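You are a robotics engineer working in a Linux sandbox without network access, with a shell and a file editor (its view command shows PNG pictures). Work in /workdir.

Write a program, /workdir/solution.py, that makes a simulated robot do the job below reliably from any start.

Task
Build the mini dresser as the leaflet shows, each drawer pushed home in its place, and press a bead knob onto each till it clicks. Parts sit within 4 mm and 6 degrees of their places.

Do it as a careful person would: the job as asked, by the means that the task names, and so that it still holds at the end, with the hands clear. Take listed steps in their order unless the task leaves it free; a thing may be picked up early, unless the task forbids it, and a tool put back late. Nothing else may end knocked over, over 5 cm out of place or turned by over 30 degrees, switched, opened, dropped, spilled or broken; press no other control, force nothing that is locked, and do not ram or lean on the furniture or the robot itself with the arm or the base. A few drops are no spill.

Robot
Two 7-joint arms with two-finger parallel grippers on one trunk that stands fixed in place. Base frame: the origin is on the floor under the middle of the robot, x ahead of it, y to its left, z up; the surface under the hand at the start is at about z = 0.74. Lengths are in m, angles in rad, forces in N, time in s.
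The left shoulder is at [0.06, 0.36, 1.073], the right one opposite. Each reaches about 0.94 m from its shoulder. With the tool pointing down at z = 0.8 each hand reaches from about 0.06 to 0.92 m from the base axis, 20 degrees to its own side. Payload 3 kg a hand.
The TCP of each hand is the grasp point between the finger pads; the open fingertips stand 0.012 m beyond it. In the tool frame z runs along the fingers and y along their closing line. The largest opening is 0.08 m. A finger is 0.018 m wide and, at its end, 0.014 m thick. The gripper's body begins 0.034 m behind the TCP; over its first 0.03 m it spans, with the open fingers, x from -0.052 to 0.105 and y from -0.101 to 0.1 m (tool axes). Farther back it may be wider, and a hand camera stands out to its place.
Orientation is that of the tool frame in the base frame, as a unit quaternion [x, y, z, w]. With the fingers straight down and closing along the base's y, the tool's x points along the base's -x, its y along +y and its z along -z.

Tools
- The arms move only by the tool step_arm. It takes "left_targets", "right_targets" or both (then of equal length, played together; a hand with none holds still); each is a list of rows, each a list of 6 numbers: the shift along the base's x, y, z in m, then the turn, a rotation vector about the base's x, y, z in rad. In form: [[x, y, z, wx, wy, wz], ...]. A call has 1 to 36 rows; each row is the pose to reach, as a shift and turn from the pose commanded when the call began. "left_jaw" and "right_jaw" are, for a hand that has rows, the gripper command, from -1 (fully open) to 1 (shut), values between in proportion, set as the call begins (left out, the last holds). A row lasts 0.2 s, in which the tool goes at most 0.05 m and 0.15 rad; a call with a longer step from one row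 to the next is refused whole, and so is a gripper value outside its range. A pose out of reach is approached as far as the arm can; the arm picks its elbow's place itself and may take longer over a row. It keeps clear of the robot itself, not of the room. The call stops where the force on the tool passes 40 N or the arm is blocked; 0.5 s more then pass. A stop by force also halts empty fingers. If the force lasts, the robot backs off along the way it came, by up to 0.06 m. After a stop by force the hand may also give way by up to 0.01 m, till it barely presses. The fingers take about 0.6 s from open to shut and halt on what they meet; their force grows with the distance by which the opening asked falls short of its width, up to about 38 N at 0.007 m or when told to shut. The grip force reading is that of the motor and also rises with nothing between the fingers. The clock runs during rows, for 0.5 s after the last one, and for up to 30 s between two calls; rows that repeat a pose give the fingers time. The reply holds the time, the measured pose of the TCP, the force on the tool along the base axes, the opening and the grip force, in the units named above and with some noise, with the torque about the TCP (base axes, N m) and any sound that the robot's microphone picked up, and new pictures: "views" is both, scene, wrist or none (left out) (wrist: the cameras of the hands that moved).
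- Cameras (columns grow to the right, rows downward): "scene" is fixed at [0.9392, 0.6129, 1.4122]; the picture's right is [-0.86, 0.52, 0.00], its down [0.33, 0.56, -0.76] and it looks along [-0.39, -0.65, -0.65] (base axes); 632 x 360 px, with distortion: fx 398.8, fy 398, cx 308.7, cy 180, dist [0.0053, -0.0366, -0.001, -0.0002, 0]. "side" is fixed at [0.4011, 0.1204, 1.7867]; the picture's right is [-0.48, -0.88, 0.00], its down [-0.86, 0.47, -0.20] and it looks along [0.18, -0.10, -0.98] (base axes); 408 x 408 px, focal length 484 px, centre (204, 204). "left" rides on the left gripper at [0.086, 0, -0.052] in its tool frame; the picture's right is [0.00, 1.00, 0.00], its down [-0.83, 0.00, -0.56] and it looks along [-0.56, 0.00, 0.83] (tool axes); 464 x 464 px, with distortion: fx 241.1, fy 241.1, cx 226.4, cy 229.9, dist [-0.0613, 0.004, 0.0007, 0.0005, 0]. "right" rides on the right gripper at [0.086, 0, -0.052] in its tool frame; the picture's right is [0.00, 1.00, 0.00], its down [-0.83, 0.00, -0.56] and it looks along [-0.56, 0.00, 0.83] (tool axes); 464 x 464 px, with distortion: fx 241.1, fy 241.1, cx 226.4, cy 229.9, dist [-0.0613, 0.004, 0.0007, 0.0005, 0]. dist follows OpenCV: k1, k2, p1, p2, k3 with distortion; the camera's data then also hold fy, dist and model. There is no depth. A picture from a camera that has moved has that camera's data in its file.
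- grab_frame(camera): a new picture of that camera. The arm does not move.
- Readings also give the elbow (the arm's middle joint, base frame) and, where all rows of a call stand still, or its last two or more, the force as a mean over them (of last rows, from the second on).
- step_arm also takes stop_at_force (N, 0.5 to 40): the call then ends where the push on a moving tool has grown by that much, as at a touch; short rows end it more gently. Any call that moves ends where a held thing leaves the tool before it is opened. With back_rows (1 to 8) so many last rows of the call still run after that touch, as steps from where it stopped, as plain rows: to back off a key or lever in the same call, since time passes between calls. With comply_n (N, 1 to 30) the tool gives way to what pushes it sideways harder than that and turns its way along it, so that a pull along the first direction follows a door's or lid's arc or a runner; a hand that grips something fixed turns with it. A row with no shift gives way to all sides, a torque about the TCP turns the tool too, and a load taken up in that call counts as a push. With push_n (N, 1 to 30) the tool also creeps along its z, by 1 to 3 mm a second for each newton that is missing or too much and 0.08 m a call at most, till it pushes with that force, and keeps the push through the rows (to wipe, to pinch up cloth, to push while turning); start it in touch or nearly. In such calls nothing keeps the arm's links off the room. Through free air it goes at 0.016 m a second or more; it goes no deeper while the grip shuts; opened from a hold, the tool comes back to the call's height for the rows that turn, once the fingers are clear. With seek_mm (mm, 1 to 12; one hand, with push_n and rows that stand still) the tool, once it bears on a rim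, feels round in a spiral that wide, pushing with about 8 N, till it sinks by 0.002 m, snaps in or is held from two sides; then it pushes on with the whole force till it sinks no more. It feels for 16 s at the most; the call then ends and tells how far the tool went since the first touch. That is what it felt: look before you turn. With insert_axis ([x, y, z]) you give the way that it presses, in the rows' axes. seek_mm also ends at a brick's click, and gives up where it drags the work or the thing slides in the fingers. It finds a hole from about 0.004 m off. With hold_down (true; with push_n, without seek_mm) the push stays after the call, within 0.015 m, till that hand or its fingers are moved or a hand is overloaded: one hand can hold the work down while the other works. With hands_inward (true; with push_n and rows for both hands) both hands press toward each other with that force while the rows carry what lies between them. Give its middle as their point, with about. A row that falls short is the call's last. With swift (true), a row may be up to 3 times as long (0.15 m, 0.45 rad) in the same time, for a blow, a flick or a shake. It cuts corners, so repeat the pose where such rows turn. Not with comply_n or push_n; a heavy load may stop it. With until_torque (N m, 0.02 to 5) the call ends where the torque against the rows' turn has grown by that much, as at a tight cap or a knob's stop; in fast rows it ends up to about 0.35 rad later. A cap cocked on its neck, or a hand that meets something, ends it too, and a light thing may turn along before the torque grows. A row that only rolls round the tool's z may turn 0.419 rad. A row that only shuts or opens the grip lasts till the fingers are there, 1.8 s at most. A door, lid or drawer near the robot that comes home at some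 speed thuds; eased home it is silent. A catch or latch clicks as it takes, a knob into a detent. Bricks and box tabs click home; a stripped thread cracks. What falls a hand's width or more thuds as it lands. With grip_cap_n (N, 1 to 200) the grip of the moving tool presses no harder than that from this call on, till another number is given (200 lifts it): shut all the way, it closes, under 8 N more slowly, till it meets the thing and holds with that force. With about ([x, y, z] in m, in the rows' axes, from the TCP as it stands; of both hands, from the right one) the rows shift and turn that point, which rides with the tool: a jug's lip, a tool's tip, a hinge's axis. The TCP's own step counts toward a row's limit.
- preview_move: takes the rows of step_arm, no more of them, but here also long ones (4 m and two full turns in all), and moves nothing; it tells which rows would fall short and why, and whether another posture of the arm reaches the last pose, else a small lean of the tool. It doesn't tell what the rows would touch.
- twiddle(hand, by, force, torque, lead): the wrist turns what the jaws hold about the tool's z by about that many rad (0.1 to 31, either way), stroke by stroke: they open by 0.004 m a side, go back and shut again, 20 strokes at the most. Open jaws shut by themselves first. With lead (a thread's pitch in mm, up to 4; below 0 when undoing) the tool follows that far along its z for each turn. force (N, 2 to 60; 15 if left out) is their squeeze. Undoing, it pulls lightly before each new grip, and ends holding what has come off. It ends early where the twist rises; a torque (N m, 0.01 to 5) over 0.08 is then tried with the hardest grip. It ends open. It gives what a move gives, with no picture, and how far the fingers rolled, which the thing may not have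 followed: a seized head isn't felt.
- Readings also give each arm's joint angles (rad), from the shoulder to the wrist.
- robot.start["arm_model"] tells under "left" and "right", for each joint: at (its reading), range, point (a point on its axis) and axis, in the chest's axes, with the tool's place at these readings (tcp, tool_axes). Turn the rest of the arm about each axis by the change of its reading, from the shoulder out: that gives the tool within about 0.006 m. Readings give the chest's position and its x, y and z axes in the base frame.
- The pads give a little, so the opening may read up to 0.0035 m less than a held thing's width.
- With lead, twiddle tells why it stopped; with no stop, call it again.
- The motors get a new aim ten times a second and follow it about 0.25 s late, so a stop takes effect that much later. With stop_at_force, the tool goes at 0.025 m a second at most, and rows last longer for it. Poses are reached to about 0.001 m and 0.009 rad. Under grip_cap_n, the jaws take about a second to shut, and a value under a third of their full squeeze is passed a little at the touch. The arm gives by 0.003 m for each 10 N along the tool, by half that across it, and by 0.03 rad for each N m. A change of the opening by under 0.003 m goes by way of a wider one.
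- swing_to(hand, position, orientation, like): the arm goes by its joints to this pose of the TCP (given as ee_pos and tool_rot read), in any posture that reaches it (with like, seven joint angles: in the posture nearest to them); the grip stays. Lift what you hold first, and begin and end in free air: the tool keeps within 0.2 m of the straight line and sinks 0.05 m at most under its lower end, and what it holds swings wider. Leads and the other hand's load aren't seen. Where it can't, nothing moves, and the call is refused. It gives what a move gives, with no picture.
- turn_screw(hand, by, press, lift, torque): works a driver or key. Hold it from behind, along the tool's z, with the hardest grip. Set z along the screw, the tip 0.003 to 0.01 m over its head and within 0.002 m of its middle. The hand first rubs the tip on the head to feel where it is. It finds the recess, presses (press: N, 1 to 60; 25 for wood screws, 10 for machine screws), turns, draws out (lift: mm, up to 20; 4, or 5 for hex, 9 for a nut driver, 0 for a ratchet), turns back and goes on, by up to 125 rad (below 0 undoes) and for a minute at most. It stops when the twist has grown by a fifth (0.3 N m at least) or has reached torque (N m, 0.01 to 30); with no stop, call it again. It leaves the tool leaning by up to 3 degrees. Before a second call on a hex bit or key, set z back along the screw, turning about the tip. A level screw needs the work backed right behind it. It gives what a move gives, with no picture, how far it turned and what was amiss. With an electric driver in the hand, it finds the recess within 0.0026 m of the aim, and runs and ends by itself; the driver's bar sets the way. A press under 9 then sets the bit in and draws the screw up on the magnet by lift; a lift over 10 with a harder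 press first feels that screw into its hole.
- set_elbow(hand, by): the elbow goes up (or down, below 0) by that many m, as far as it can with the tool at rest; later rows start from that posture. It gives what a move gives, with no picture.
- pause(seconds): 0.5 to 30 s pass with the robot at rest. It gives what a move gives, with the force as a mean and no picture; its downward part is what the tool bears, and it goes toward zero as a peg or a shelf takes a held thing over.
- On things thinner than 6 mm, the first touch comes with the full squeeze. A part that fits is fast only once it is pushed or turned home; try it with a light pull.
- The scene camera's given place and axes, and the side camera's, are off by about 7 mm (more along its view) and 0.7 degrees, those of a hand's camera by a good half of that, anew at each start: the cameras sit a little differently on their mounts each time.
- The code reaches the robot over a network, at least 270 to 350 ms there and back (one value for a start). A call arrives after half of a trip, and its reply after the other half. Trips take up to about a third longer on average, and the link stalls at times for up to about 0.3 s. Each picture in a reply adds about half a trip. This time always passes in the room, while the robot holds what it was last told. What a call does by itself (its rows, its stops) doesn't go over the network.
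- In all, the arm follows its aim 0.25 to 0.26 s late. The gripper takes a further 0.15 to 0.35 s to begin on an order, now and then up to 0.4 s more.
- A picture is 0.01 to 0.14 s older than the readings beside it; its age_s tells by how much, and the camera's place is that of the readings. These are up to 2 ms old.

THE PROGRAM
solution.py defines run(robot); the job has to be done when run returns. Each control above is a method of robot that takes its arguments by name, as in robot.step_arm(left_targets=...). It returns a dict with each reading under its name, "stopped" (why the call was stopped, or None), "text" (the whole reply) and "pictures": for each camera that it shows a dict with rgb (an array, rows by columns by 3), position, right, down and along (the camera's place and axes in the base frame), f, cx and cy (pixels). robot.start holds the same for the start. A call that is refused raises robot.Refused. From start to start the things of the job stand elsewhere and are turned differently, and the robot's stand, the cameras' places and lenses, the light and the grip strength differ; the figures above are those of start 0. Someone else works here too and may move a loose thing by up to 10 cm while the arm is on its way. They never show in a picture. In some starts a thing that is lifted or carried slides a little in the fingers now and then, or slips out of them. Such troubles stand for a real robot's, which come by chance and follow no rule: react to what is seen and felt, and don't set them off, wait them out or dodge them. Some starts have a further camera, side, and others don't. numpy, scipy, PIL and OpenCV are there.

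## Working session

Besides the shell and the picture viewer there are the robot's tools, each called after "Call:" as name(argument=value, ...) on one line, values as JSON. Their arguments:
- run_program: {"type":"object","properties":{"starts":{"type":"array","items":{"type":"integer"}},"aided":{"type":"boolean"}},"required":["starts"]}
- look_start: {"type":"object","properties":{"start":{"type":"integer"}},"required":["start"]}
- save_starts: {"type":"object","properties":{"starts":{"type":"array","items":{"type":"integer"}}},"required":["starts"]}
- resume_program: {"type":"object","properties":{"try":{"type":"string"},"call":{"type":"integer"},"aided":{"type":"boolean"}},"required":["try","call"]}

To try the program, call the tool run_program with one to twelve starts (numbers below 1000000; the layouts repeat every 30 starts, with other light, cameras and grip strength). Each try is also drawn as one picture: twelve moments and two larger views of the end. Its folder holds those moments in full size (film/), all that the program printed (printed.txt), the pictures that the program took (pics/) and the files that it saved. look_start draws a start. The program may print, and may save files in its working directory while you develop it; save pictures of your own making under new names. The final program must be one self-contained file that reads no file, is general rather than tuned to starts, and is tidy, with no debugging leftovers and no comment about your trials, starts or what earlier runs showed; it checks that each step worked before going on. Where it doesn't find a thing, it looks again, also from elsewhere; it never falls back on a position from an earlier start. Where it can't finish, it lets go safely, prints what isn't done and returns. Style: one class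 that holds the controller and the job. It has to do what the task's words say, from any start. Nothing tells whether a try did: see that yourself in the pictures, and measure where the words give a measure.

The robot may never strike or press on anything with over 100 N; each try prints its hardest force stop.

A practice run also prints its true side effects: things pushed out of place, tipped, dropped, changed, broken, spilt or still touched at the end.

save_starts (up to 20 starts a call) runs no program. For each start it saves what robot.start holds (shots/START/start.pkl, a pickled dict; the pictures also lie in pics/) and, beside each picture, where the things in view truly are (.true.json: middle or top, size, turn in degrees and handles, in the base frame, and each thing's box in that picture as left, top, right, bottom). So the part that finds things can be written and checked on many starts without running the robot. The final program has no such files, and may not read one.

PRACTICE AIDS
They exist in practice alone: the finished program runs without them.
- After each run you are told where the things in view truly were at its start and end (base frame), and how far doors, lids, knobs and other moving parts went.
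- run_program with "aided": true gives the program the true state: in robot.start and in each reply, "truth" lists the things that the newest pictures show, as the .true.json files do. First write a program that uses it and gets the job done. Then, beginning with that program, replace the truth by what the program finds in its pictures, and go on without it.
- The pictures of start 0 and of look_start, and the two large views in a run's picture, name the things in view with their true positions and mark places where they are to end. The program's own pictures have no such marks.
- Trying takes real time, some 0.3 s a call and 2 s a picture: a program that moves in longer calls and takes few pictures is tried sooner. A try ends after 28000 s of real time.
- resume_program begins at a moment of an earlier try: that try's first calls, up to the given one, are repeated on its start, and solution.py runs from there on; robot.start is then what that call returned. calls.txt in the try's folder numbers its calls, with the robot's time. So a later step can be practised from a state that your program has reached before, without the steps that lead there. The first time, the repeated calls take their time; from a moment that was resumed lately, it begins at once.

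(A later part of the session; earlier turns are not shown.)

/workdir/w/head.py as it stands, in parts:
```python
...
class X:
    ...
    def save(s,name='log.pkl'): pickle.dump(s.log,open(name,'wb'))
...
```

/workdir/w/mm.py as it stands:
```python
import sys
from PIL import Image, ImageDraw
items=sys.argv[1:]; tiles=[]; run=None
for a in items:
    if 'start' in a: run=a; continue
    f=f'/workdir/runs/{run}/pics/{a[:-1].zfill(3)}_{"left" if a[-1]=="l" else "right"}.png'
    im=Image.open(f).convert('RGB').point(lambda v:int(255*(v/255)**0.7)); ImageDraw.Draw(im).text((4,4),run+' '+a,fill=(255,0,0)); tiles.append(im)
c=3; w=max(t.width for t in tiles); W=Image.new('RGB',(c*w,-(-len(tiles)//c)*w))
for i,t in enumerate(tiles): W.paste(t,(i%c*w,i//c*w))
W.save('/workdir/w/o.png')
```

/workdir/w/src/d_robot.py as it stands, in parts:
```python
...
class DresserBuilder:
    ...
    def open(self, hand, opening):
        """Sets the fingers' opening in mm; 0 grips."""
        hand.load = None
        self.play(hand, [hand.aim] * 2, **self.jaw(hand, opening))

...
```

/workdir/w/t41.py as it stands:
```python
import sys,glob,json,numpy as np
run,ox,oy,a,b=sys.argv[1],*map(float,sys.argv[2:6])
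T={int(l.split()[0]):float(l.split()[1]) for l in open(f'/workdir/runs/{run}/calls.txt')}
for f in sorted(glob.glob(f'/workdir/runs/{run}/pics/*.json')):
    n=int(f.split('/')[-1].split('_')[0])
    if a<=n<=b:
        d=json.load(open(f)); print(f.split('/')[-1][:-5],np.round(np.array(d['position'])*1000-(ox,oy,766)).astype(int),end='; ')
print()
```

Call:
run_program(starts=[294,295,296,297,298,299,300,301,302,303,304,305])

```text
start 294: the program ran to its end; ended at 1239 s after 803 calls; force stops 0; side effects: none; picture: runs/045_start294/film.png
truly, at the start (base frame, m): side panel middle [0.76, 0.282, 0.805], turned 0.0 degrees; middle panel middle [0.76, 0.235, 0.805], turned 0.0 degrees; side panel middle [0.76, 0.188, 0.805], turned -180.0 degrees; wide panel middle [0.67, 0.235, 0.805], turned -90.0 degrees; card shelf middle [0.75, 0.38, 0.759], turned -90.0 degrees; card shelf middle [0.625, 0.38, 0.759], turned -90.0 degrees; dresser top middle [0.572, 0.235, 0.761], turned -90.0 degrees; card drawer middle [0.618, -0.2, 0.769], turned -90.0 degrees; card drawer middle [0.743, -0.11, 0.769], turned -90.0 degrees; card drawer middle [0.618, -0.11, 0.769], turned -90.0 degrees; card drawer middle [0.743, -0.2, 0.769], turned -90.0 degrees; bead knob middle [0.761, -0.29, 0.756], turned -90.0 degrees; bead knob middle [0.701, -0.29, 0.756], turned -90.0 degrees; bead knob middle [0.641, -0.29, 0.756], turned -90.0 degrees; bead knob middle [0.581, -0.29, 0.756], turned -90.0 degrees; grooved plinth middle [0.735, 0.045, 0.757], turned -90.0 degrees
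truly, at the end (base frame, m): side panel middle [0.731, 0.103, 0.809], turned 0.0 degrees; middle panel middle [0.731, 0.046, 0.809], turned 0.0 degrees; side panel middle [0.731, -0.013, 0.809], turned 180.0 degrees; wide panel middle [0.778, 0.046, 0.809], turned -90.0 degrees; card shelf middle [0.733, 0.076, 0.812], turned -90.0 degrees; card shelf middle [0.733, 0.015, 0.812], turned -90.0 degrees; dresser top middle [0.737, 0.046, 0.872], turned -90.0 degrees; card drawer middle [0.729, 0.076, 0.787], turned -90.0 degrees; card drawer middle [0.729, 0.015, 0.787], turned -90.0 degrees; card drawer middle [0.73, 0.076, 0.836], turned -90.0 degrees; card drawer middle [0.731, 0.016, 0.836], turned -90.0 degrees; bead knob middle [0.683, 0.076, 0.836], turned -90.0 degrees; bead knob middle [0.683, 0.076, 0.787], turned -90.0 degrees; bead knob middle [0.684, 0.016, 0.836], turned -90.0 degrees; bead knob middle [0.683, 0.015, 0.787], turned -90.0 degrees; mini dresser board middle [0.665, 0.045, 0.75], turned -90.0 degrees
pink drawer: the pink drawer lay where it could not be gripped
The dresser is built.

start 295: the program ran to its end; ended at 1167 s after 735 calls; force stops 0; side effects: none; picture: runs/045_start295/film.png
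truly, at the start (base frame, m): side panel middle [0.56, 0.332, 0.805], turned 0.0 degrees; middle panel middle [0.56, 0.285, 0.805], turned 0.0 degrees; side panel middle [0.56, 0.238, 0.805], turned -180.0 degrees; wide panel middle [0.47, 0.285, 0.805], turned -90.0 degrees; card shelf middle [0.55, 0.43, 0.759], turned -90.0 degrees; card shelf middle [0.425, 0.43, 0.759], turned -90.0 degrees; dresser top middle [0.352, 0.226, 0.761], turned -170.0 degrees; card drawer middle [0.418, -0.15, 0.769], turned -90.0 degrees; card drawer middle [0.543, -0.06, 0.769], turned -90.0 degrees; card drawer middle [0.418, -0.06, 0.769], turned -90.0 degrees; card drawer middle [0.543, -0.15, 0.769], turned -90.0 degrees; bead knob middle [0.562, -0.24, 0.756], turned -90.0 degrees; bead knob middle [0.502, -0.24, 0.756], turned -90.0 degrees; bead knob middle [0.442, -0.24, 0.756], turned -90.0 degrees; bead knob middle [0.382, -0.24, 0.756], turned -90.0 degrees; grooved plinth middle [0.535, 0.095, 0.757], turned -90.0 degrees
truly, at the end (base frame, m): side panel middle [0.531, 0.153, 0.809], turned 0.0 degrees; middle panel middle [0.531, 0.095, 0.809], turned 0.0 degrees; side panel middle [0.531, 0.037, 0.809], turned -180.0 degrees; wide panel middle [0.578, 0.095, 0.809], turned -90.0 degrees; card shelf middle [0.533, 0.126, 0.812], turned -89.0 degrees; card shelf middle [0.534, 0.064, 0.812], turned 90.0 degrees; dresser top middle [0.537, 0.095, 0.872], turned -90.0 degrees; card drawer middle [0.529, 0.125, 0.787], turned -90.0 degrees; card drawer middle [0.529, 0.064, 0.787], turned -90.0 degrees; card drawer middle [0.53, 0.125, 0.836], turned -90.0 degrees; card drawer middle [0.53, 0.064, 0.836], turned -89.0 degrees; bead knob middle [0.483, 0.064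, 0.836], turned -89.0 degrees; bead knob middle [0.483, 0.125, 0.836], turned -90.0 degrees; bead knob middle [0.482, 0.064, 0.787], turned -90.0 degrees; bead knob middle [0.483, 0.125, 0.787], turned -90.0 degrees; mini dresser board middle [0.465, 0.095, 0.75], turned -90.0 degrees
The dresser is built.

start 296: the program ran to its end; ended at 1129 s after 707 calls; force stops 0; side effects: none; picture: runs/045_start296/film.png
truly, at the start (base frame, m): side panel middle [0.61, 0.182, 0.805], turned 0.0 degrees; middle panel middle [0.61, 0.135, 0.805], turned 0.0 degrees; side panel middle [0.61, 0.088, 0.805], turned -180.0 degrees; wide panel middle [0.52, 0.135, 0.805], turned -90.0 degrees; card shelf middle [0.6, 0.28, 0.759], turned -90.0 degrees; card shelf middle [0.475, 0.28, 0.759], turned -90.0 degrees; dresser top middle [0.413, 0.069, 0.761], turned 12.0 degrees; card drawer middle [0.468, -0.3, 0.769], turned -90.0 degrees; card drawer middle [0.593, -0.21, 0.769], turned -90.0 degrees; card drawer middle [0.468, -0.21, 0.769], turned -90.0 degrees; card drawer middle [0.593, -0.3, 0.769], turned -90.0 degrees; bead knob middle [0.612, -0.39, 0.756], turned -90.0 degrees; bead knob middle [0.552, -0.39, 0.756], turned -90.0 degrees; bead knob middle [0.492, -0.39, 0.756], turned -90.0 degrees; bead knob middle [0.432, -0.39, 0.756], turned -90.0 degrees; grooved plinth middle [0.585, -0.055, 0.757], turned -90.0 degrees
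truly, at the end (base frame, m): side panel middle [0.581, 0.003, 0.809], turned 0.0 degrees; middle panel middle [0.581, -0.055, 0.809], turned 0.0 degrees; side panel middle [0.581, -0.113, 0.809], turned 180.0 degrees; wide panel middle [0.628, -0.054, 0.809], turned -90.0 degrees; card shelf middle [0.582, -0.025, 0.812], turned -90.0 degrees; card shelf middle [0.583, -0.085, 0.812], turned 90.0 degrees; dresser top middle [0.586, -0.055, 0.872], turned -90.0 degrees; card drawer middle [0.579, -0.024, 0.787], turned -90.0 degrees; card drawer middle [0.579, -0.085, 0.787], turned -90.0 degrees; card drawer middle [0.579, -0.024, 0.836], turned -89.0 degrees; card drawer middle [0.58, -0.084, 0.836], turned -90.0 degrees; bead knob middle [0.533, -0.084, 0.836], turned -90.0 degrees; bead knob middle [0.532, -0.024, 0.787], turned -90.0 degrees; bead knob middle [0.532, -0.085, 0.787], turned -90.0 degrees; bead knob middle [0.532, -0.025, 0.836], turned -89.0 degrees; mini dresser board middle [0.515, -0.055, 0.75], turned -90.0 degrees
The dresser is built.

start 297: the program ran to its end; ended at 1310 s after 788 calls; force stops 0; side effects: none; picture: runs/045_start297/film.png
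truly, at the start (base frame, m): side panel middle [0.76, 0.282, 0.805], turned 0.0 degrees; middle panel middle [0.76, 0.235, 0.805], turned 0.0 degrees; side panel middle [0.76, 0.188, 0.805], turned -180.0 degrees; wide panel middle [0.67, 0.235, 0.805], turned -90.0 degrees; card shelf middle [0.75, 0.38, 0.759], turned -90.0 degrees; card shelf middle [0.625, 0.38, 0.759], turned -90.0 degrees; dresser top middle [0.539, 0.142, 0.761], turned -98.0 degrees; card drawer middle [0.618, -0.2, 0.769], turned -90.0 degrees; card drawer middle [0.743, -0.11, 0.769], turned -90.0 degrees; card drawer middle [0.618, -0.11, 0.769], turned -90.0 degrees; card drawer middle [0.743, -0.2, 0.769], turned -90.0 degrees; bead knob middle [0.762, -0.29, 0.756], turned -90.0 degrees; bead knob middle [0.702, -0.29, 0.756], turned -90.0 degrees; bead knob middle [0.642, -0.29, 0.756], turned -90.0 degrees; bead knob middle [0.582, -0.29, 0.756], turned -90.0 degrees; mini dresser board middle [0.665, 0.045, 0.75], turned -90.0 degrees
truly, at the end (base frame, m): side panel middle [0.731, 0.103, 0.809], turned 0.0 degrees; middle panel middle [0.731, 0.045, 0.809], turned 0.0 degrees; side panel middle [0.731, -0.013, 0.809], turned -180.0 degrees; wide panel middle [0.778, 0.046, 0.809], turned -90.0 degrees; card shelf middle [0.731, 0.076, 0.812], turned -89.0 degrees; card shelf middle [0.733, 0.015, 0.812], turned -90.0 degrees; dresser top middle [0.736, 0.045, 0.872], turned -90.0 degrees; card drawer middle [0.729, 0.076, 0.787], turned -90.0 degrees; card drawer middle [0.729, 0.015, 0.787], turned -90.0 degrees; card drawer middle [0.73, 0.077, 0.836], turned -90.0 degrees; card drawer middle [0.73, 0.016, 0.836], turned -90.0 degrees; bead knob middle [0.683, 0.016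, 0.836], turned -90.0 degrees; bead knob middle [0.682, 0.015, 0.787], turned -90.0 degrees; bead knob middle [0.683, 0.077, 0.836], turned -90.0 degrees; bead knob middle [0.682, 0.076, 0.787], turned -90.0 degrees; mini dresser board middle [0.665, 0.045, 0.75], turned -90.0 degrees
right shelf: the right shelf slipped out of the fingers
left shelf: the left shelf slipped out of the fingers
left shelf: the left shelf had to be laid down for a better grip
pink drawer: the pink drawer has slid in the fingers
The dresser is built.

start 298: the program ran to its end; ended at 1148 s after 727 calls; force stops 0; side effects: none; picture: runs/045_start298/film.png
truly, at the start (base frame, m): side panel middle [0.61, 0.282, 0.805], turned 0.0 degrees; middle panel middle [0.61, 0.235, 0.805], turned 0.0 degrees; side panel middle [0.61, 0.188, 0.805], turned -180.0 degrees; wide panel middle [0.52, 0.235, 0.805], turned -90.0 degrees; card shelf middle [0.6, 0.38, 0.759], turned -90.0 degrees; card shelf middle [0.475, 0.38, 0.759], turned -90.0 degrees; dresser top middle [0.434, 0.114, 0.761], turned -75.0 degrees; card drawer middle [0.468, -0.2, 0.769], turned -90.0 degrees; card drawer middle [0.593, -0.11, 0.769], turned -90.0 degrees; card drawer middle [0.468, -0.11, 0.769], turned -90.0 degrees; card drawer middle [0.593, -0.2, 0.769], turned -90.0 degrees; bead knob middle [0.611, -0.29, 0.756], turned -90.0 degrees; bead knob middle [0.551, -0.29, 0.756], turned -90.0 degrees; bead knob middle [0.491, -0.29, 0.756], turned -90.0 degrees; bead knob middle [0.431, -0.29, 0.756], turned -90.0 degrees; grooved plinth middle [0.585, 0.045, 0.757], turned -90.0 degrees
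truly, at the end (base frame, m): side panel middle [0.581, 0.103, 0.809], turned 0.0 degrees; middle panel middle [0.581, 0.044, 0.809], turned 0.0 degrees; side panel middle [0.581, -0.013, 0.809], turned 180.0 degrees; wide panel middle [0.628, 0.045, 0.809], turned -90.0 degrees; card shelf middle [0.583, 0.075, 0.812], turned -90.0 degrees; card shelf middle [0.584, 0.015, 0.812], turned 90.0 degrees; dresser top middle [0.587, 0.045, 0.872], turned -90.0 degrees; card drawer middle [0.579, 0.075, 0.787], turned -90.0 degrees; card drawer middle [0.579, 0.014, 0.787], turned -90.0 degrees; card drawer middle [0.58, 0.075, 0.836], turned -90.0 degrees; card drawer middle [0.58, 0.015, 0.836], turned -90.0 degrees; bead knob middle [0.534, 0.015, 0.836], turned -90.0 degrees; bead knob middle [0.532, 0.014, 0.787], turned -90.0 degrees; bead knob middle [0.533, 0.075, 0.836], turned -90.0 degrees; bead knob middle [0.532, 0.075, 0.787], turned -90.0 degrees; mini dresser board middle [0.515, 0.045, 0.75], turned -90.0 degrees
The dresser is built.

start 299: the program ran to its end; ended at 1170 s after 710 calls; force stops 0; side effects: none; picture: runs/045_start299/film.png
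truly, at the start (base frame, m): side panel middle [0.56, 0.332, 0.805], turned 0.0 degrees; middle panel middle [0.56, 0.285, 0.805], turned 0.0 degrees; side panel middle [0.56, 0.238, 0.805], turned -180.0 degrees; wide panel middle [0.47, 0.285, 0.805], turned -90.0 degrees; card shelf middle [0.55, 0.43, 0.759], turned -90.0 degrees; card shelf middle [0.425, 0.43, 0.759], turned -90.0 degrees; dresser top middle [0.349, 0.202, 0.761], turned -109.0 degrees; card drawer middle [0.418, -0.15, 0.769], turned -90.0 degrees; card drawer middle [0.543, -0.06, 0.769], turned -90.0 degrees; card drawer middle [0.418, -0.06, 0.769], turned -90.0 degrees; card drawer middle [0.543, -0.15, 0.769], turned -90.0 degrees; bead knob middle [0.562, -0.24, 0.756], turned -90.0 degrees; bead knob middle [0.502, -0.24, 0.756], turned -90.0 degrees; bead knob middle [0.442, -0.24, 0.756], turned -90.0 degrees; bead knob middle [0.382, -0.24, 0.756], turned -90.0 degrees; grooved plinth middle [0.535, 0.095, 0.757], turned -90.0 degrees
truly, at the end (base frame, m): side panel middle [0.53, 0.153, 0.809], turned 0.0 degrees; middle panel middle [0.531, 0.095, 0.809], turned 0.0 degrees; side panel middle [0.531, 0.037, 0.809], turned -180.0 degrees; wide panel middle [0.577, 0.095, 0.809], turned -90.0 degrees; card shelf middle [0.533, 0.126, 0.812], turned -90.0 degrees; card shelf middle [0.533, 0.064, 0.812], turned 90.0 degrees; dresser top middle [0.536, 0.095, 0.872], turned -90.0 degrees; card drawer middle [0.529, 0.125, 0.787], turned -90.0 degrees; card drawer middle [0.529, 0.064, 0.787], turned -90.0 degrees; card drawer middle [0.53, 0.125, 0.836], turned -90.0 degrees; card drawer middle [0.53, 0.065, 0.836], turned -90.0 degrees; bead knob middle [0.483, 0.065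, 0.836], turned -90.0 degrees; bead knob middle [0.483, 0.125, 0.836], turned -90.0 degrees; bead knob middle [0.482, 0.064, 0.787], turned -90.0 degrees; bead knob middle [0.482, 0.125, 0.787], turned -90.0 degrees; mini dresser board middle [0.465, 0.095, 0.75], turned -90.0 degrees
The dresser is built.

start 300: the program ran to its end; ended at 1162 s after 779 calls; force stops 0; side effects: none; picture: runs/045_start300/film.png
truly, at the start (base frame, m): side panel middle [0.71, 0.232, 0.805], turned 0.0 degrees; middle panel middle [0.71, 0.185, 0.805], turned 0.0 degrees; side panel middle [0.71, 0.138, 0.805], turned -180.0 degrees; wide panel middle [0.62, 0.185, 0.805], turned -90.0 degrees; card shelf middle [0.7, 0.33, 0.759], turned -90.0 degrees; card shelf middle [0.575, 0.33, 0.759], turned -90.0 degrees; dresser top middle [0.51, -0.033, 0.761], turned -176.0 degrees; card drawer middle [0.568, -0.25, 0.769], turned -90.0 degrees; card drawer middle [0.693, -0.16, 0.769], turned -90.0 degrees; card drawer middle [0.568, -0.16, 0.769], turned -90.0 degrees; card drawer middle [0.693, -0.25, 0.769], turned -90.0 degrees; bead knob middle [0.712, -0.34, 0.756], turned -90.0 degrees; bead knob middle [0.652, -0.34, 0.756], turned -90.0 degrees; bead knob middle [0.592, -0.34, 0.756], turned -90.0 degrees; bead knob middle [0.532, -0.34, 0.756], turned -90.0 degrees; mini dresser board middle [0.615, -0.005, 0.75], turned -90.0 degrees
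truly, at the end (base frame, m): side panel middle [0.681, 0.054, 0.809], turned 0.0 degrees; middle panel middle [0.681, -0.004, 0.809], turned 0.0 degrees; side panel middle [0.681, -0.063, 0.809], turned -180.0 degrees; wide panel middle [0.728, -0.005, 0.809], turned -90.0 degrees; card shelf middle [0.683, 0.026, 0.812], turned -90.0 degrees; card shelf middle [0.684, -0.036, 0.813], turned -90.0 degrees; dresser top middle [0.687, -0.004, 0.872], turned -90.0 degrees; card drawer middle [0.679, 0.026, 0.787], turned -90.0 degrees; card drawer middle [0.679, -0.035, 0.787], turned -90.0 degrees; card drawer middle [0.68, 0.027, 0.836], turned -90.0 degrees; card drawer middle [0.681, -0.035, 0.836], turned -90.0 degrees; bead knob middle [0.634, -0.035, 0.836], turned -90.0 degrees; bead knob middle [0.632, 0.026, 0.787], turned -90.0 degrees; bead knob middle [0.633, -0.035, 0.787], turned -90.0 degrees; bead knob middle [0.633, 0.027, 0.836], turned -90.0 degrees; mini dresser board middle [0.615, -0.005, 0.75], turned -90.0 degrees
The dresser is built.

start 301: the program ran to its end; ended at 1102 s after 706 calls; force stops 0; side effects: none; picture: runs/045_start301/film.png
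truly, at the start (base frame, m): side panel middle [0.61, 0.282, 0.805], turned 0.0 degrees; middle panel middle [0.61, 0.235, 0.805], turned 0.0 degrees; side panel middle [0.61, 0.188, 0.805], turned -180.0 degrees; wide panel middle [0.52, 0.235, 0.805], turned -90.0 degrees; card shelf middle [0.6, 0.38, 0.759], turned -90.0 degrees; card shelf middle [0.475, 0.38, 0.759], turned -90.0 degrees; dresser top middle [0.409, 0.188, 0.761], turned -91.0 degrees; card drawer middle [0.468, -0.2, 0.769], turned -90.0 degrees; card drawer middle [0.593, -0.11, 0.769], turned -90.0 degrees; card drawer middle [0.468, -0.11, 0.769], turned -90.0 degrees; card drawer middle [0.593, -0.2, 0.769], turned -90.0 degrees; bead knob middle [0.611, -0.29, 0.756], turned -90.0 degrees; bead knob middle [0.551, -0.29, 0.756], turned -90.0 degrees; bead knob middle [0.491, -0.29, 0.756], turned -90.0 degrees; bead knob middle [0.431, -0.29, 0.756], turned -90.0 degrees; grooved plinth middle [0.585, 0.045, 0.757], turned -90.0 degrees
truly, at the end (base frame, m): side panel middle [0.581, 0.104, 0.809], turned 0.0 degrees; middle panel middle [0.581, 0.046, 0.809], turned 0.0 degrees; side panel middle [0.581, -0.012, 0.809], turned -180.0 degrees; wide panel middle [0.628, 0.046, 0.809], turned -90.0 degrees; card shelf middle [0.583, 0.076, 0.812], turned -89.0 degrees; card shelf middle [0.583, 0.015, 0.813], turned 90.0 degrees; dresser top middle [0.587, 0.046, 0.872], turned -90.0 degrees; card drawer middle [0.579, 0.076, 0.787], turned -90.0 degrees; card drawer middle [0.579, 0.015, 0.787], turned -90.0 degrees; card drawer middle [0.58, 0.077, 0.836], turned -90.0 degrees; card drawer middle [0.58, 0.016, 0.836], turned -91.0 degrees; bead knob middle [0.533, 0.017, 0.836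], turned -91.0 degrees; bead knob middle [0.532, 0.015, 0.787], turned -90.0 degrees; bead knob middle [0.533, 0.077, 0.836], turned -90.0 degrees; bead knob middle [0.532, 0.076, 0.787], turned -90.0 degrees; mini dresser board middle [0.515, 0.045, 0.75], turned -90.0 degrees
The dresser is built.

start 302: the program ran to its end; ended at 1149 s after 712 calls; force stops 0; side effects: none; picture: runs/045_start302/film.png
truly, at the start (base frame, m): side panel middle [0.56, 0.282, 0.805], turned 0.0 degrees; middle panel middle [0.56, 0.235, 0.805], turned 0.0 degrees; side panel middle [0.56, 0.188, 0.805], turned -180.0 degrees; wide panel middle [0.47, 0.235, 0.805], turned -90.0 degrees; card shelf middle [0.55, 0.38, 0.759], turned -90.0 degrees; card shelf middle [0.425, 0.38, 0.759], turned -90.0 degrees; dresser top middle [0.338, 0.125, 0.761], turned 87.0 degrees; card drawer middle [0.418, -0.2, 0.769], turned -90.0 degrees; card drawer middle [0.543, -0.11, 0.769], turned -90.0 degrees; card drawer middle [0.418, -0.11, 0.769], turned -90.0 degrees; card drawer middle [0.543, -0.2, 0.769], turned -90.0 degrees; bead knob middle [0.562, -0.29, 0.756], turned -90.0 degrees; bead knob middle [0.502, -0.29, 0.756], turned -90.0 degrees; bead knob middle [0.442, -0.29, 0.756], turned -90.0 degrees; bead knob middle [0.382, -0.29, 0.756], turned -90.0 degrees; mini dresser leaflet middle [0.743, 0.083, 0.873], turned -87.0 degrees
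truly, at the end (base frame, m): side panel middle [0.531, 0.104, 0.809], turned 0.0 degrees; middle panel middle [0.531, 0.046, 0.809], turned 0.0 degrees; side panel middle [0.531, -0.013, 0.809], turned 180.0 degrees; wide panel middle [0.578, 0.046, 0.809], turned -90.0 degrees; card shelf middle [0.533, 0.076, 0.812], turned -90.0 degrees; card shelf middle [0.534, 0.015, 0.812], turned 90.0 degrees; dresser top middle [0.537, 0.046, 0.872], turned -90.0 degrees; card drawer middle [0.529, 0.076, 0.787], turned -90.0 degrees; card drawer middle [0.529, 0.016, 0.787], turned -90.0 degrees; card drawer middle [0.53, 0.076, 0.836], turned -90.0 degrees; card drawer middle [0.531, 0.016, 0.836], turned -90.0 degrees; bead knob middle [0.484, 0.016, 0.836], turned -90.0 degrees; bead knob middle [0.483, 0.016, 0.787], turned -90.0 degrees; bead knob middle [0.484, 0.076, 0.836], turned -90.0 degrees; bead knob middle [0.483, 0.076, 0.787], turned -90.0 degrees; mini dresser board middle [0.465, 0.045, 0.75], turned -90.0 degrees
The dresser is built.

start 303: the program ran to its end; ended at 1199 s after 772 calls; force stops 0; side effects: none; picture: runs/045_start303/film.png
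truly, at the start (base frame, m): side panel middle [0.76, 0.282, 0.805], turned 0.0 degrees; middle panel middle [0.76, 0.235, 0.805], turned 0.0 degrees; side panel middle [0.76, 0.188, 0.805], turned -180.0 degrees; wide panel middle [0.67, 0.235, 0.805], turned -90.0 degrees; card shelf middle [0.75, 0.38, 0.759], turned -90.0 degrees; card shelf middle [0.625, 0.38, 0.759], turned -90.0 degrees; dresser top middle [0.572, 0.071, 0.761], turned -27.0 degrees; card drawer middle [0.618, -0.2, 0.769], turned -90.0 degrees; card drawer middle [0.743, -0.11, 0.769], turned -90.0 degrees; card drawer middle [0.618, -0.11, 0.769], turned -90.0 degrees; card drawer middle [0.743, -0.2, 0.769], turned -90.0 degrees; bead knob middle [0.762, -0.29, 0.756], turned -90.0 degrees; bead knob middle [0.702, -0.29, 0.756], turned -90.0 degrees; bead knob middle [0.642, -0.29, 0.756], turned -90.0 degrees; bead knob middle [0.582, -0.29, 0.756], turned -90.0 degrees; mini dresser board middle [0.665, 0.045, 0.75], turned -90.0 degrees
truly, at the end (base frame, m): side panel middle [0.731, 0.103, 0.809], turned 0.0 degrees; middle panel middle [0.731, 0.045, 0.809], turned 0.0 degrees; side panel middle [0.731, -0.013, 0.809], turned -180.0 degrees; wide panel middle [0.778, 0.045, 0.809], turned -90.0 degrees; card shelf middle [0.734, 0.076, 0.812], turned -90.0 degrees; card shelf middle [0.734, 0.015, 0.812], turned -90.0 degrees; dresser top middle [0.737, 0.045, 0.872], turned -90.0 degrees; card drawer middle [0.729, 0.076, 0.787], turned -90.0 degrees; card drawer middle [0.729, 0.015, 0.787], turned -90.0 degrees; card drawer middle [0.73, 0.077, 0.836], turned -90.0 degrees; card drawer middle [0.731, 0.016, 0.836], turned -90.0 degrees; bead knob middle [0.684, 0.016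, 0.836], turned -90.0 degrees; bead knob middle [0.683, 0.077, 0.836], turned -90.0 degrees; bead knob middle [0.682, 0.015, 0.787], turned -90.0 degrees; bead knob middle [0.682, 0.076, 0.787], turned -90.0 degrees; mini dresser board middle [0.665, 0.045, 0.75], turned -90.0 degrees
teal drawer: the teal drawer slipped out of the fingers
The dresser is built.

start 304: the program ran to its end; ended at 1195 s after 742 calls; force stops 0; side effects: none; picture: runs/045_start304/film.png
truly, at the start (base frame, m): side panel middle [0.61, 0.332, 0.805], turned 0.0 degrees; middle panel middle [0.61, 0.285, 0.805], turned 0.0 degrees; side panel middle [0.61, 0.238, 0.805], turned -180.0 degrees; wide panel middle [0.52, 0.285, 0.805], turned -90.0 degrees; card shelf middle [0.6, 0.43, 0.759], turned -90.0 degrees; card shelf middle [0.475, 0.43, 0.759], turned -90.0 degrees; dresser top middle [0.415, 0.075, 0.761], turned -162.0 degrees; card drawer middle [0.468, -0.15, 0.769], turned -90.0 degrees; card drawer middle [0.593, -0.06, 0.769], turned -90.0 degrees; card drawer middle [0.468, -0.06, 0.769], turned -90.0 degrees; card drawer middle [0.593, -0.15, 0.769], turned -90.0 degrees; bead knob middle [0.612, -0.24, 0.756], turned -90.0 degrees; bead knob middle [0.552, -0.24, 0.756], turned -90.0 degrees; bead knob middle [0.492, -0.24, 0.756], turned -90.0 degrees; bead knob middle [0.432, -0.24, 0.756], turned -90.0 degrees; mini dresser board middle [0.515, 0.095, 0.75], turned -90.0 degrees
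truly, at the end (base frame, m): side panel middle [0.581, 0.153, 0.809], turned 0.0 degrees; middle panel middle [0.581, 0.095, 0.809], turned 0.0 degrees; side panel middle [0.581, 0.037, 0.809], turned 180.0 degrees; wide panel middle [0.628, 0.095, 0.809], turned -90.0 degrees; card shelf middle [0.583, 0.126, 0.812], turned -90.0 degrees; card shelf middle [0.583, 0.064, 0.812], turned 89.0 degrees; dresser top middle [0.586, 0.095, 0.872], turned -90.0 degrees; card drawer middle [0.579, 0.125, 0.787], turned -90.0 degrees; card drawer middle [0.579, 0.064, 0.787], turned -90.0 degrees; card drawer middle [0.579, 0.125, 0.836], turned -90.0 degrees; card drawer middle [0.58, 0.065, 0.836], turned -90.0 degrees; bead knob middle [0.533, 0.065, 0.836], turned -90.0 degrees; bead knob middle [0.533, 0.125, 0.836], turned -90.0 degrees; bead knob middle [0.532, 0.064, 0.787], turned -90.0 degrees; bead knob middle [0.532, 0.125, 0.787], turned -90.0 degrees; mini dresser board middle [0.515, 0.095, 0.75], turned -90.0 degrees
The dresser is built.

start 305: the program ran to its end; ended at 1146 s after 727 calls; force stops 0; side effects: none; picture: runs/045_start305/film.png
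truly, at the start (base frame, m): side panel middle [0.56, 0.332, 0.805], turned 0.0 degrees; middle panel middle [0.56, 0.285, 0.805], turned 0.0 degrees; side panel middle [0.56, 0.238, 0.805], turned -180.0 degrees; wide panel middle [0.47, 0.285, 0.805], turned -90.0 degrees; card shelf middle [0.55, 0.43, 0.759], turned -90.0 degrees; card shelf middle [0.425, 0.43, 0.759], turned -90.0 degrees; dresser top middle [0.385, 0.259, 0.761], turned 87.0 degrees; card drawer middle [0.418, -0.15, 0.769], turned -90.0 degrees; card drawer middle [0.543, -0.06, 0.769], turned -90.0 degrees; card drawer middle [0.418, -0.06, 0.769], turned -90.0 degrees; card drawer middle [0.543, -0.15, 0.769], turned -90.0 degrees; bead knob middle [0.561, -0.24, 0.756], turned -90.0 degrees; bead knob middle [0.501, -0.24, 0.756], turned -90.0 degrees; bead knob middle [0.441, -0.24, 0.756], turned -90.0 degrees; bead knob middle [0.381, -0.24, 0.756], turned -90.0 degrees; mini dresser board middle [0.465, 0.095, 0.75], turned -90.0 degrees
truly, at the end (base frame, m): side panel middle [0.531, 0.153, 0.809], turned 0.0 degrees; middle panel middle [0.531, 0.095, 0.809], turned 0.0 degrees; side panel middle [0.531, 0.037, 0.809], turned 180.0 degrees; wide panel middle [0.578, 0.095, 0.809], turned -90.0 degrees; card shelf middle [0.533, 0.125, 0.813], turned -90.0 degrees; card shelf middle [0.534, 0.064, 0.812], turned 90.0 degrees; dresser top middle [0.537, 0.094, 0.872], turned -90.0 degrees; card drawer middle [0.529, 0.125, 0.787], turned -90.0 degrees; card drawer middle [0.529, 0.065, 0.787], turned -90.0 degrees; card drawer middle [0.53, 0.125, 0.836], turned -90.0 degrees; card drawer middle [0.53, 0.064, 0.836], turned -90.0 degrees; bead knob middle [0.483, 0.064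, 0.836], turned -90.0 degrees; bead knob middle [0.482, 0.065, 0.787], turned -90.0 degrees; bead knob middle [0.483, 0.125, 0.836], turned -90.0 degrees; bead knob middle [0.482, 0.125, 0.787], turned -90.0 degrees; grooved plinth middle [0.536, 0.095, 0.757], turned -90.0 degrees
The dresser is built.
```

```bash
cd /workdir && cp solution.py w/sol_final_045.py && cp -r w/src w/src_045 && python w/t41.py 045_start294 735 45 290 440
```

```text
292_left [-237  -29   85]; 293_right [-215 -309  203]; 308_left [-202  -30   87]; 309_right [-215 -309  203]; 313_left [-120  334   92]; 322_left [-236   30   86]; 323_right [-215 -310  203]; 336_left [-202   30   87]; 337_right [-215 -309  203]; 341_left [-248  190  126]; 351_right [-172 -313  122]; 354_left [-84   1 201]; 355_right [-217 -309  204]; 363_left [-85   0 220]; 364_right [-217 -309  204]; 370_right [-153 -240  241]; 374_right [ -77 -331  138]; 378_right [ -74 -159  139]; 403_right [-159  -86  125]; 421_left [-162   -1  167]; 429_left [-118   31  124]; 
```

```bash
cd /workdir && python w/mm.py 045_start294 370r 374r 378r 403r 421l 429l && python -c "
from PIL import Image
im=Image.open('w/o.png'); im.resize((1050,700),Image.LANCZOS).save('w/o.png')"
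```

```text
(no output)
```

View /workdir/w/o.png

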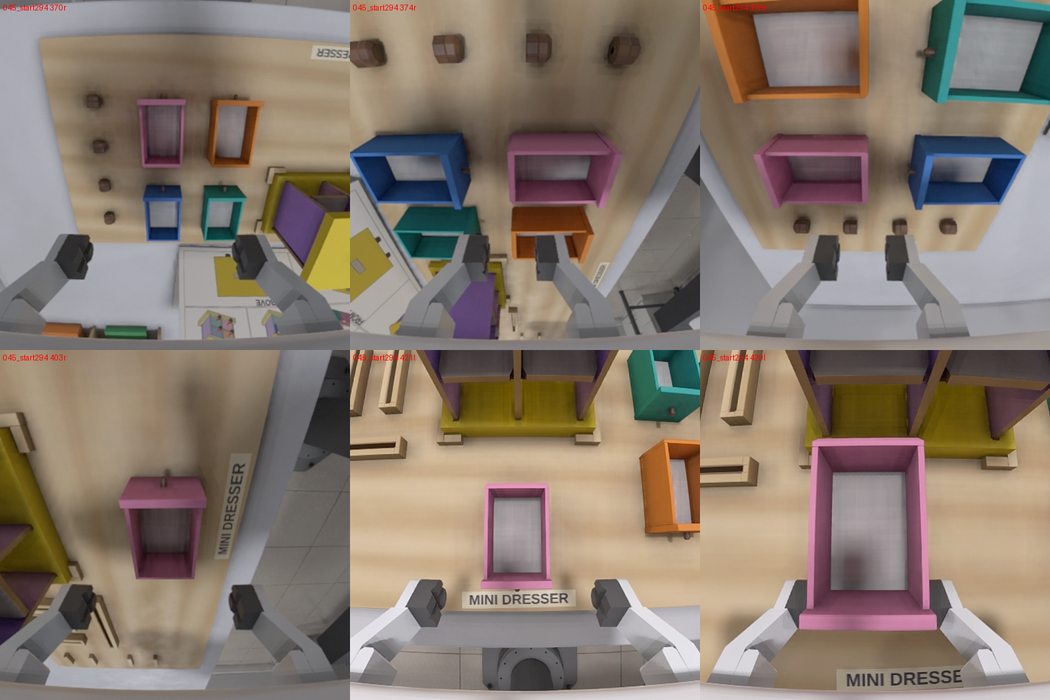

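```bash
cd /workdir && cmp solution.py w/sol_final_045.py && grep -nE "DBG|mark\(|note\(|truth|pickle|imwrite|[^._f ]open\(| open\('|trial|earlier" solution.py; grep -c "^class " solution.py; awk 'length>120' solution.py | wc -l; python -m pyflakes solution.py 2>&1 | head -3; tail -4 solution.py
```

```text
1
0
python3.13: No module named pyflakes


def run(robot):
    DresserBuilder(robot).run()
```

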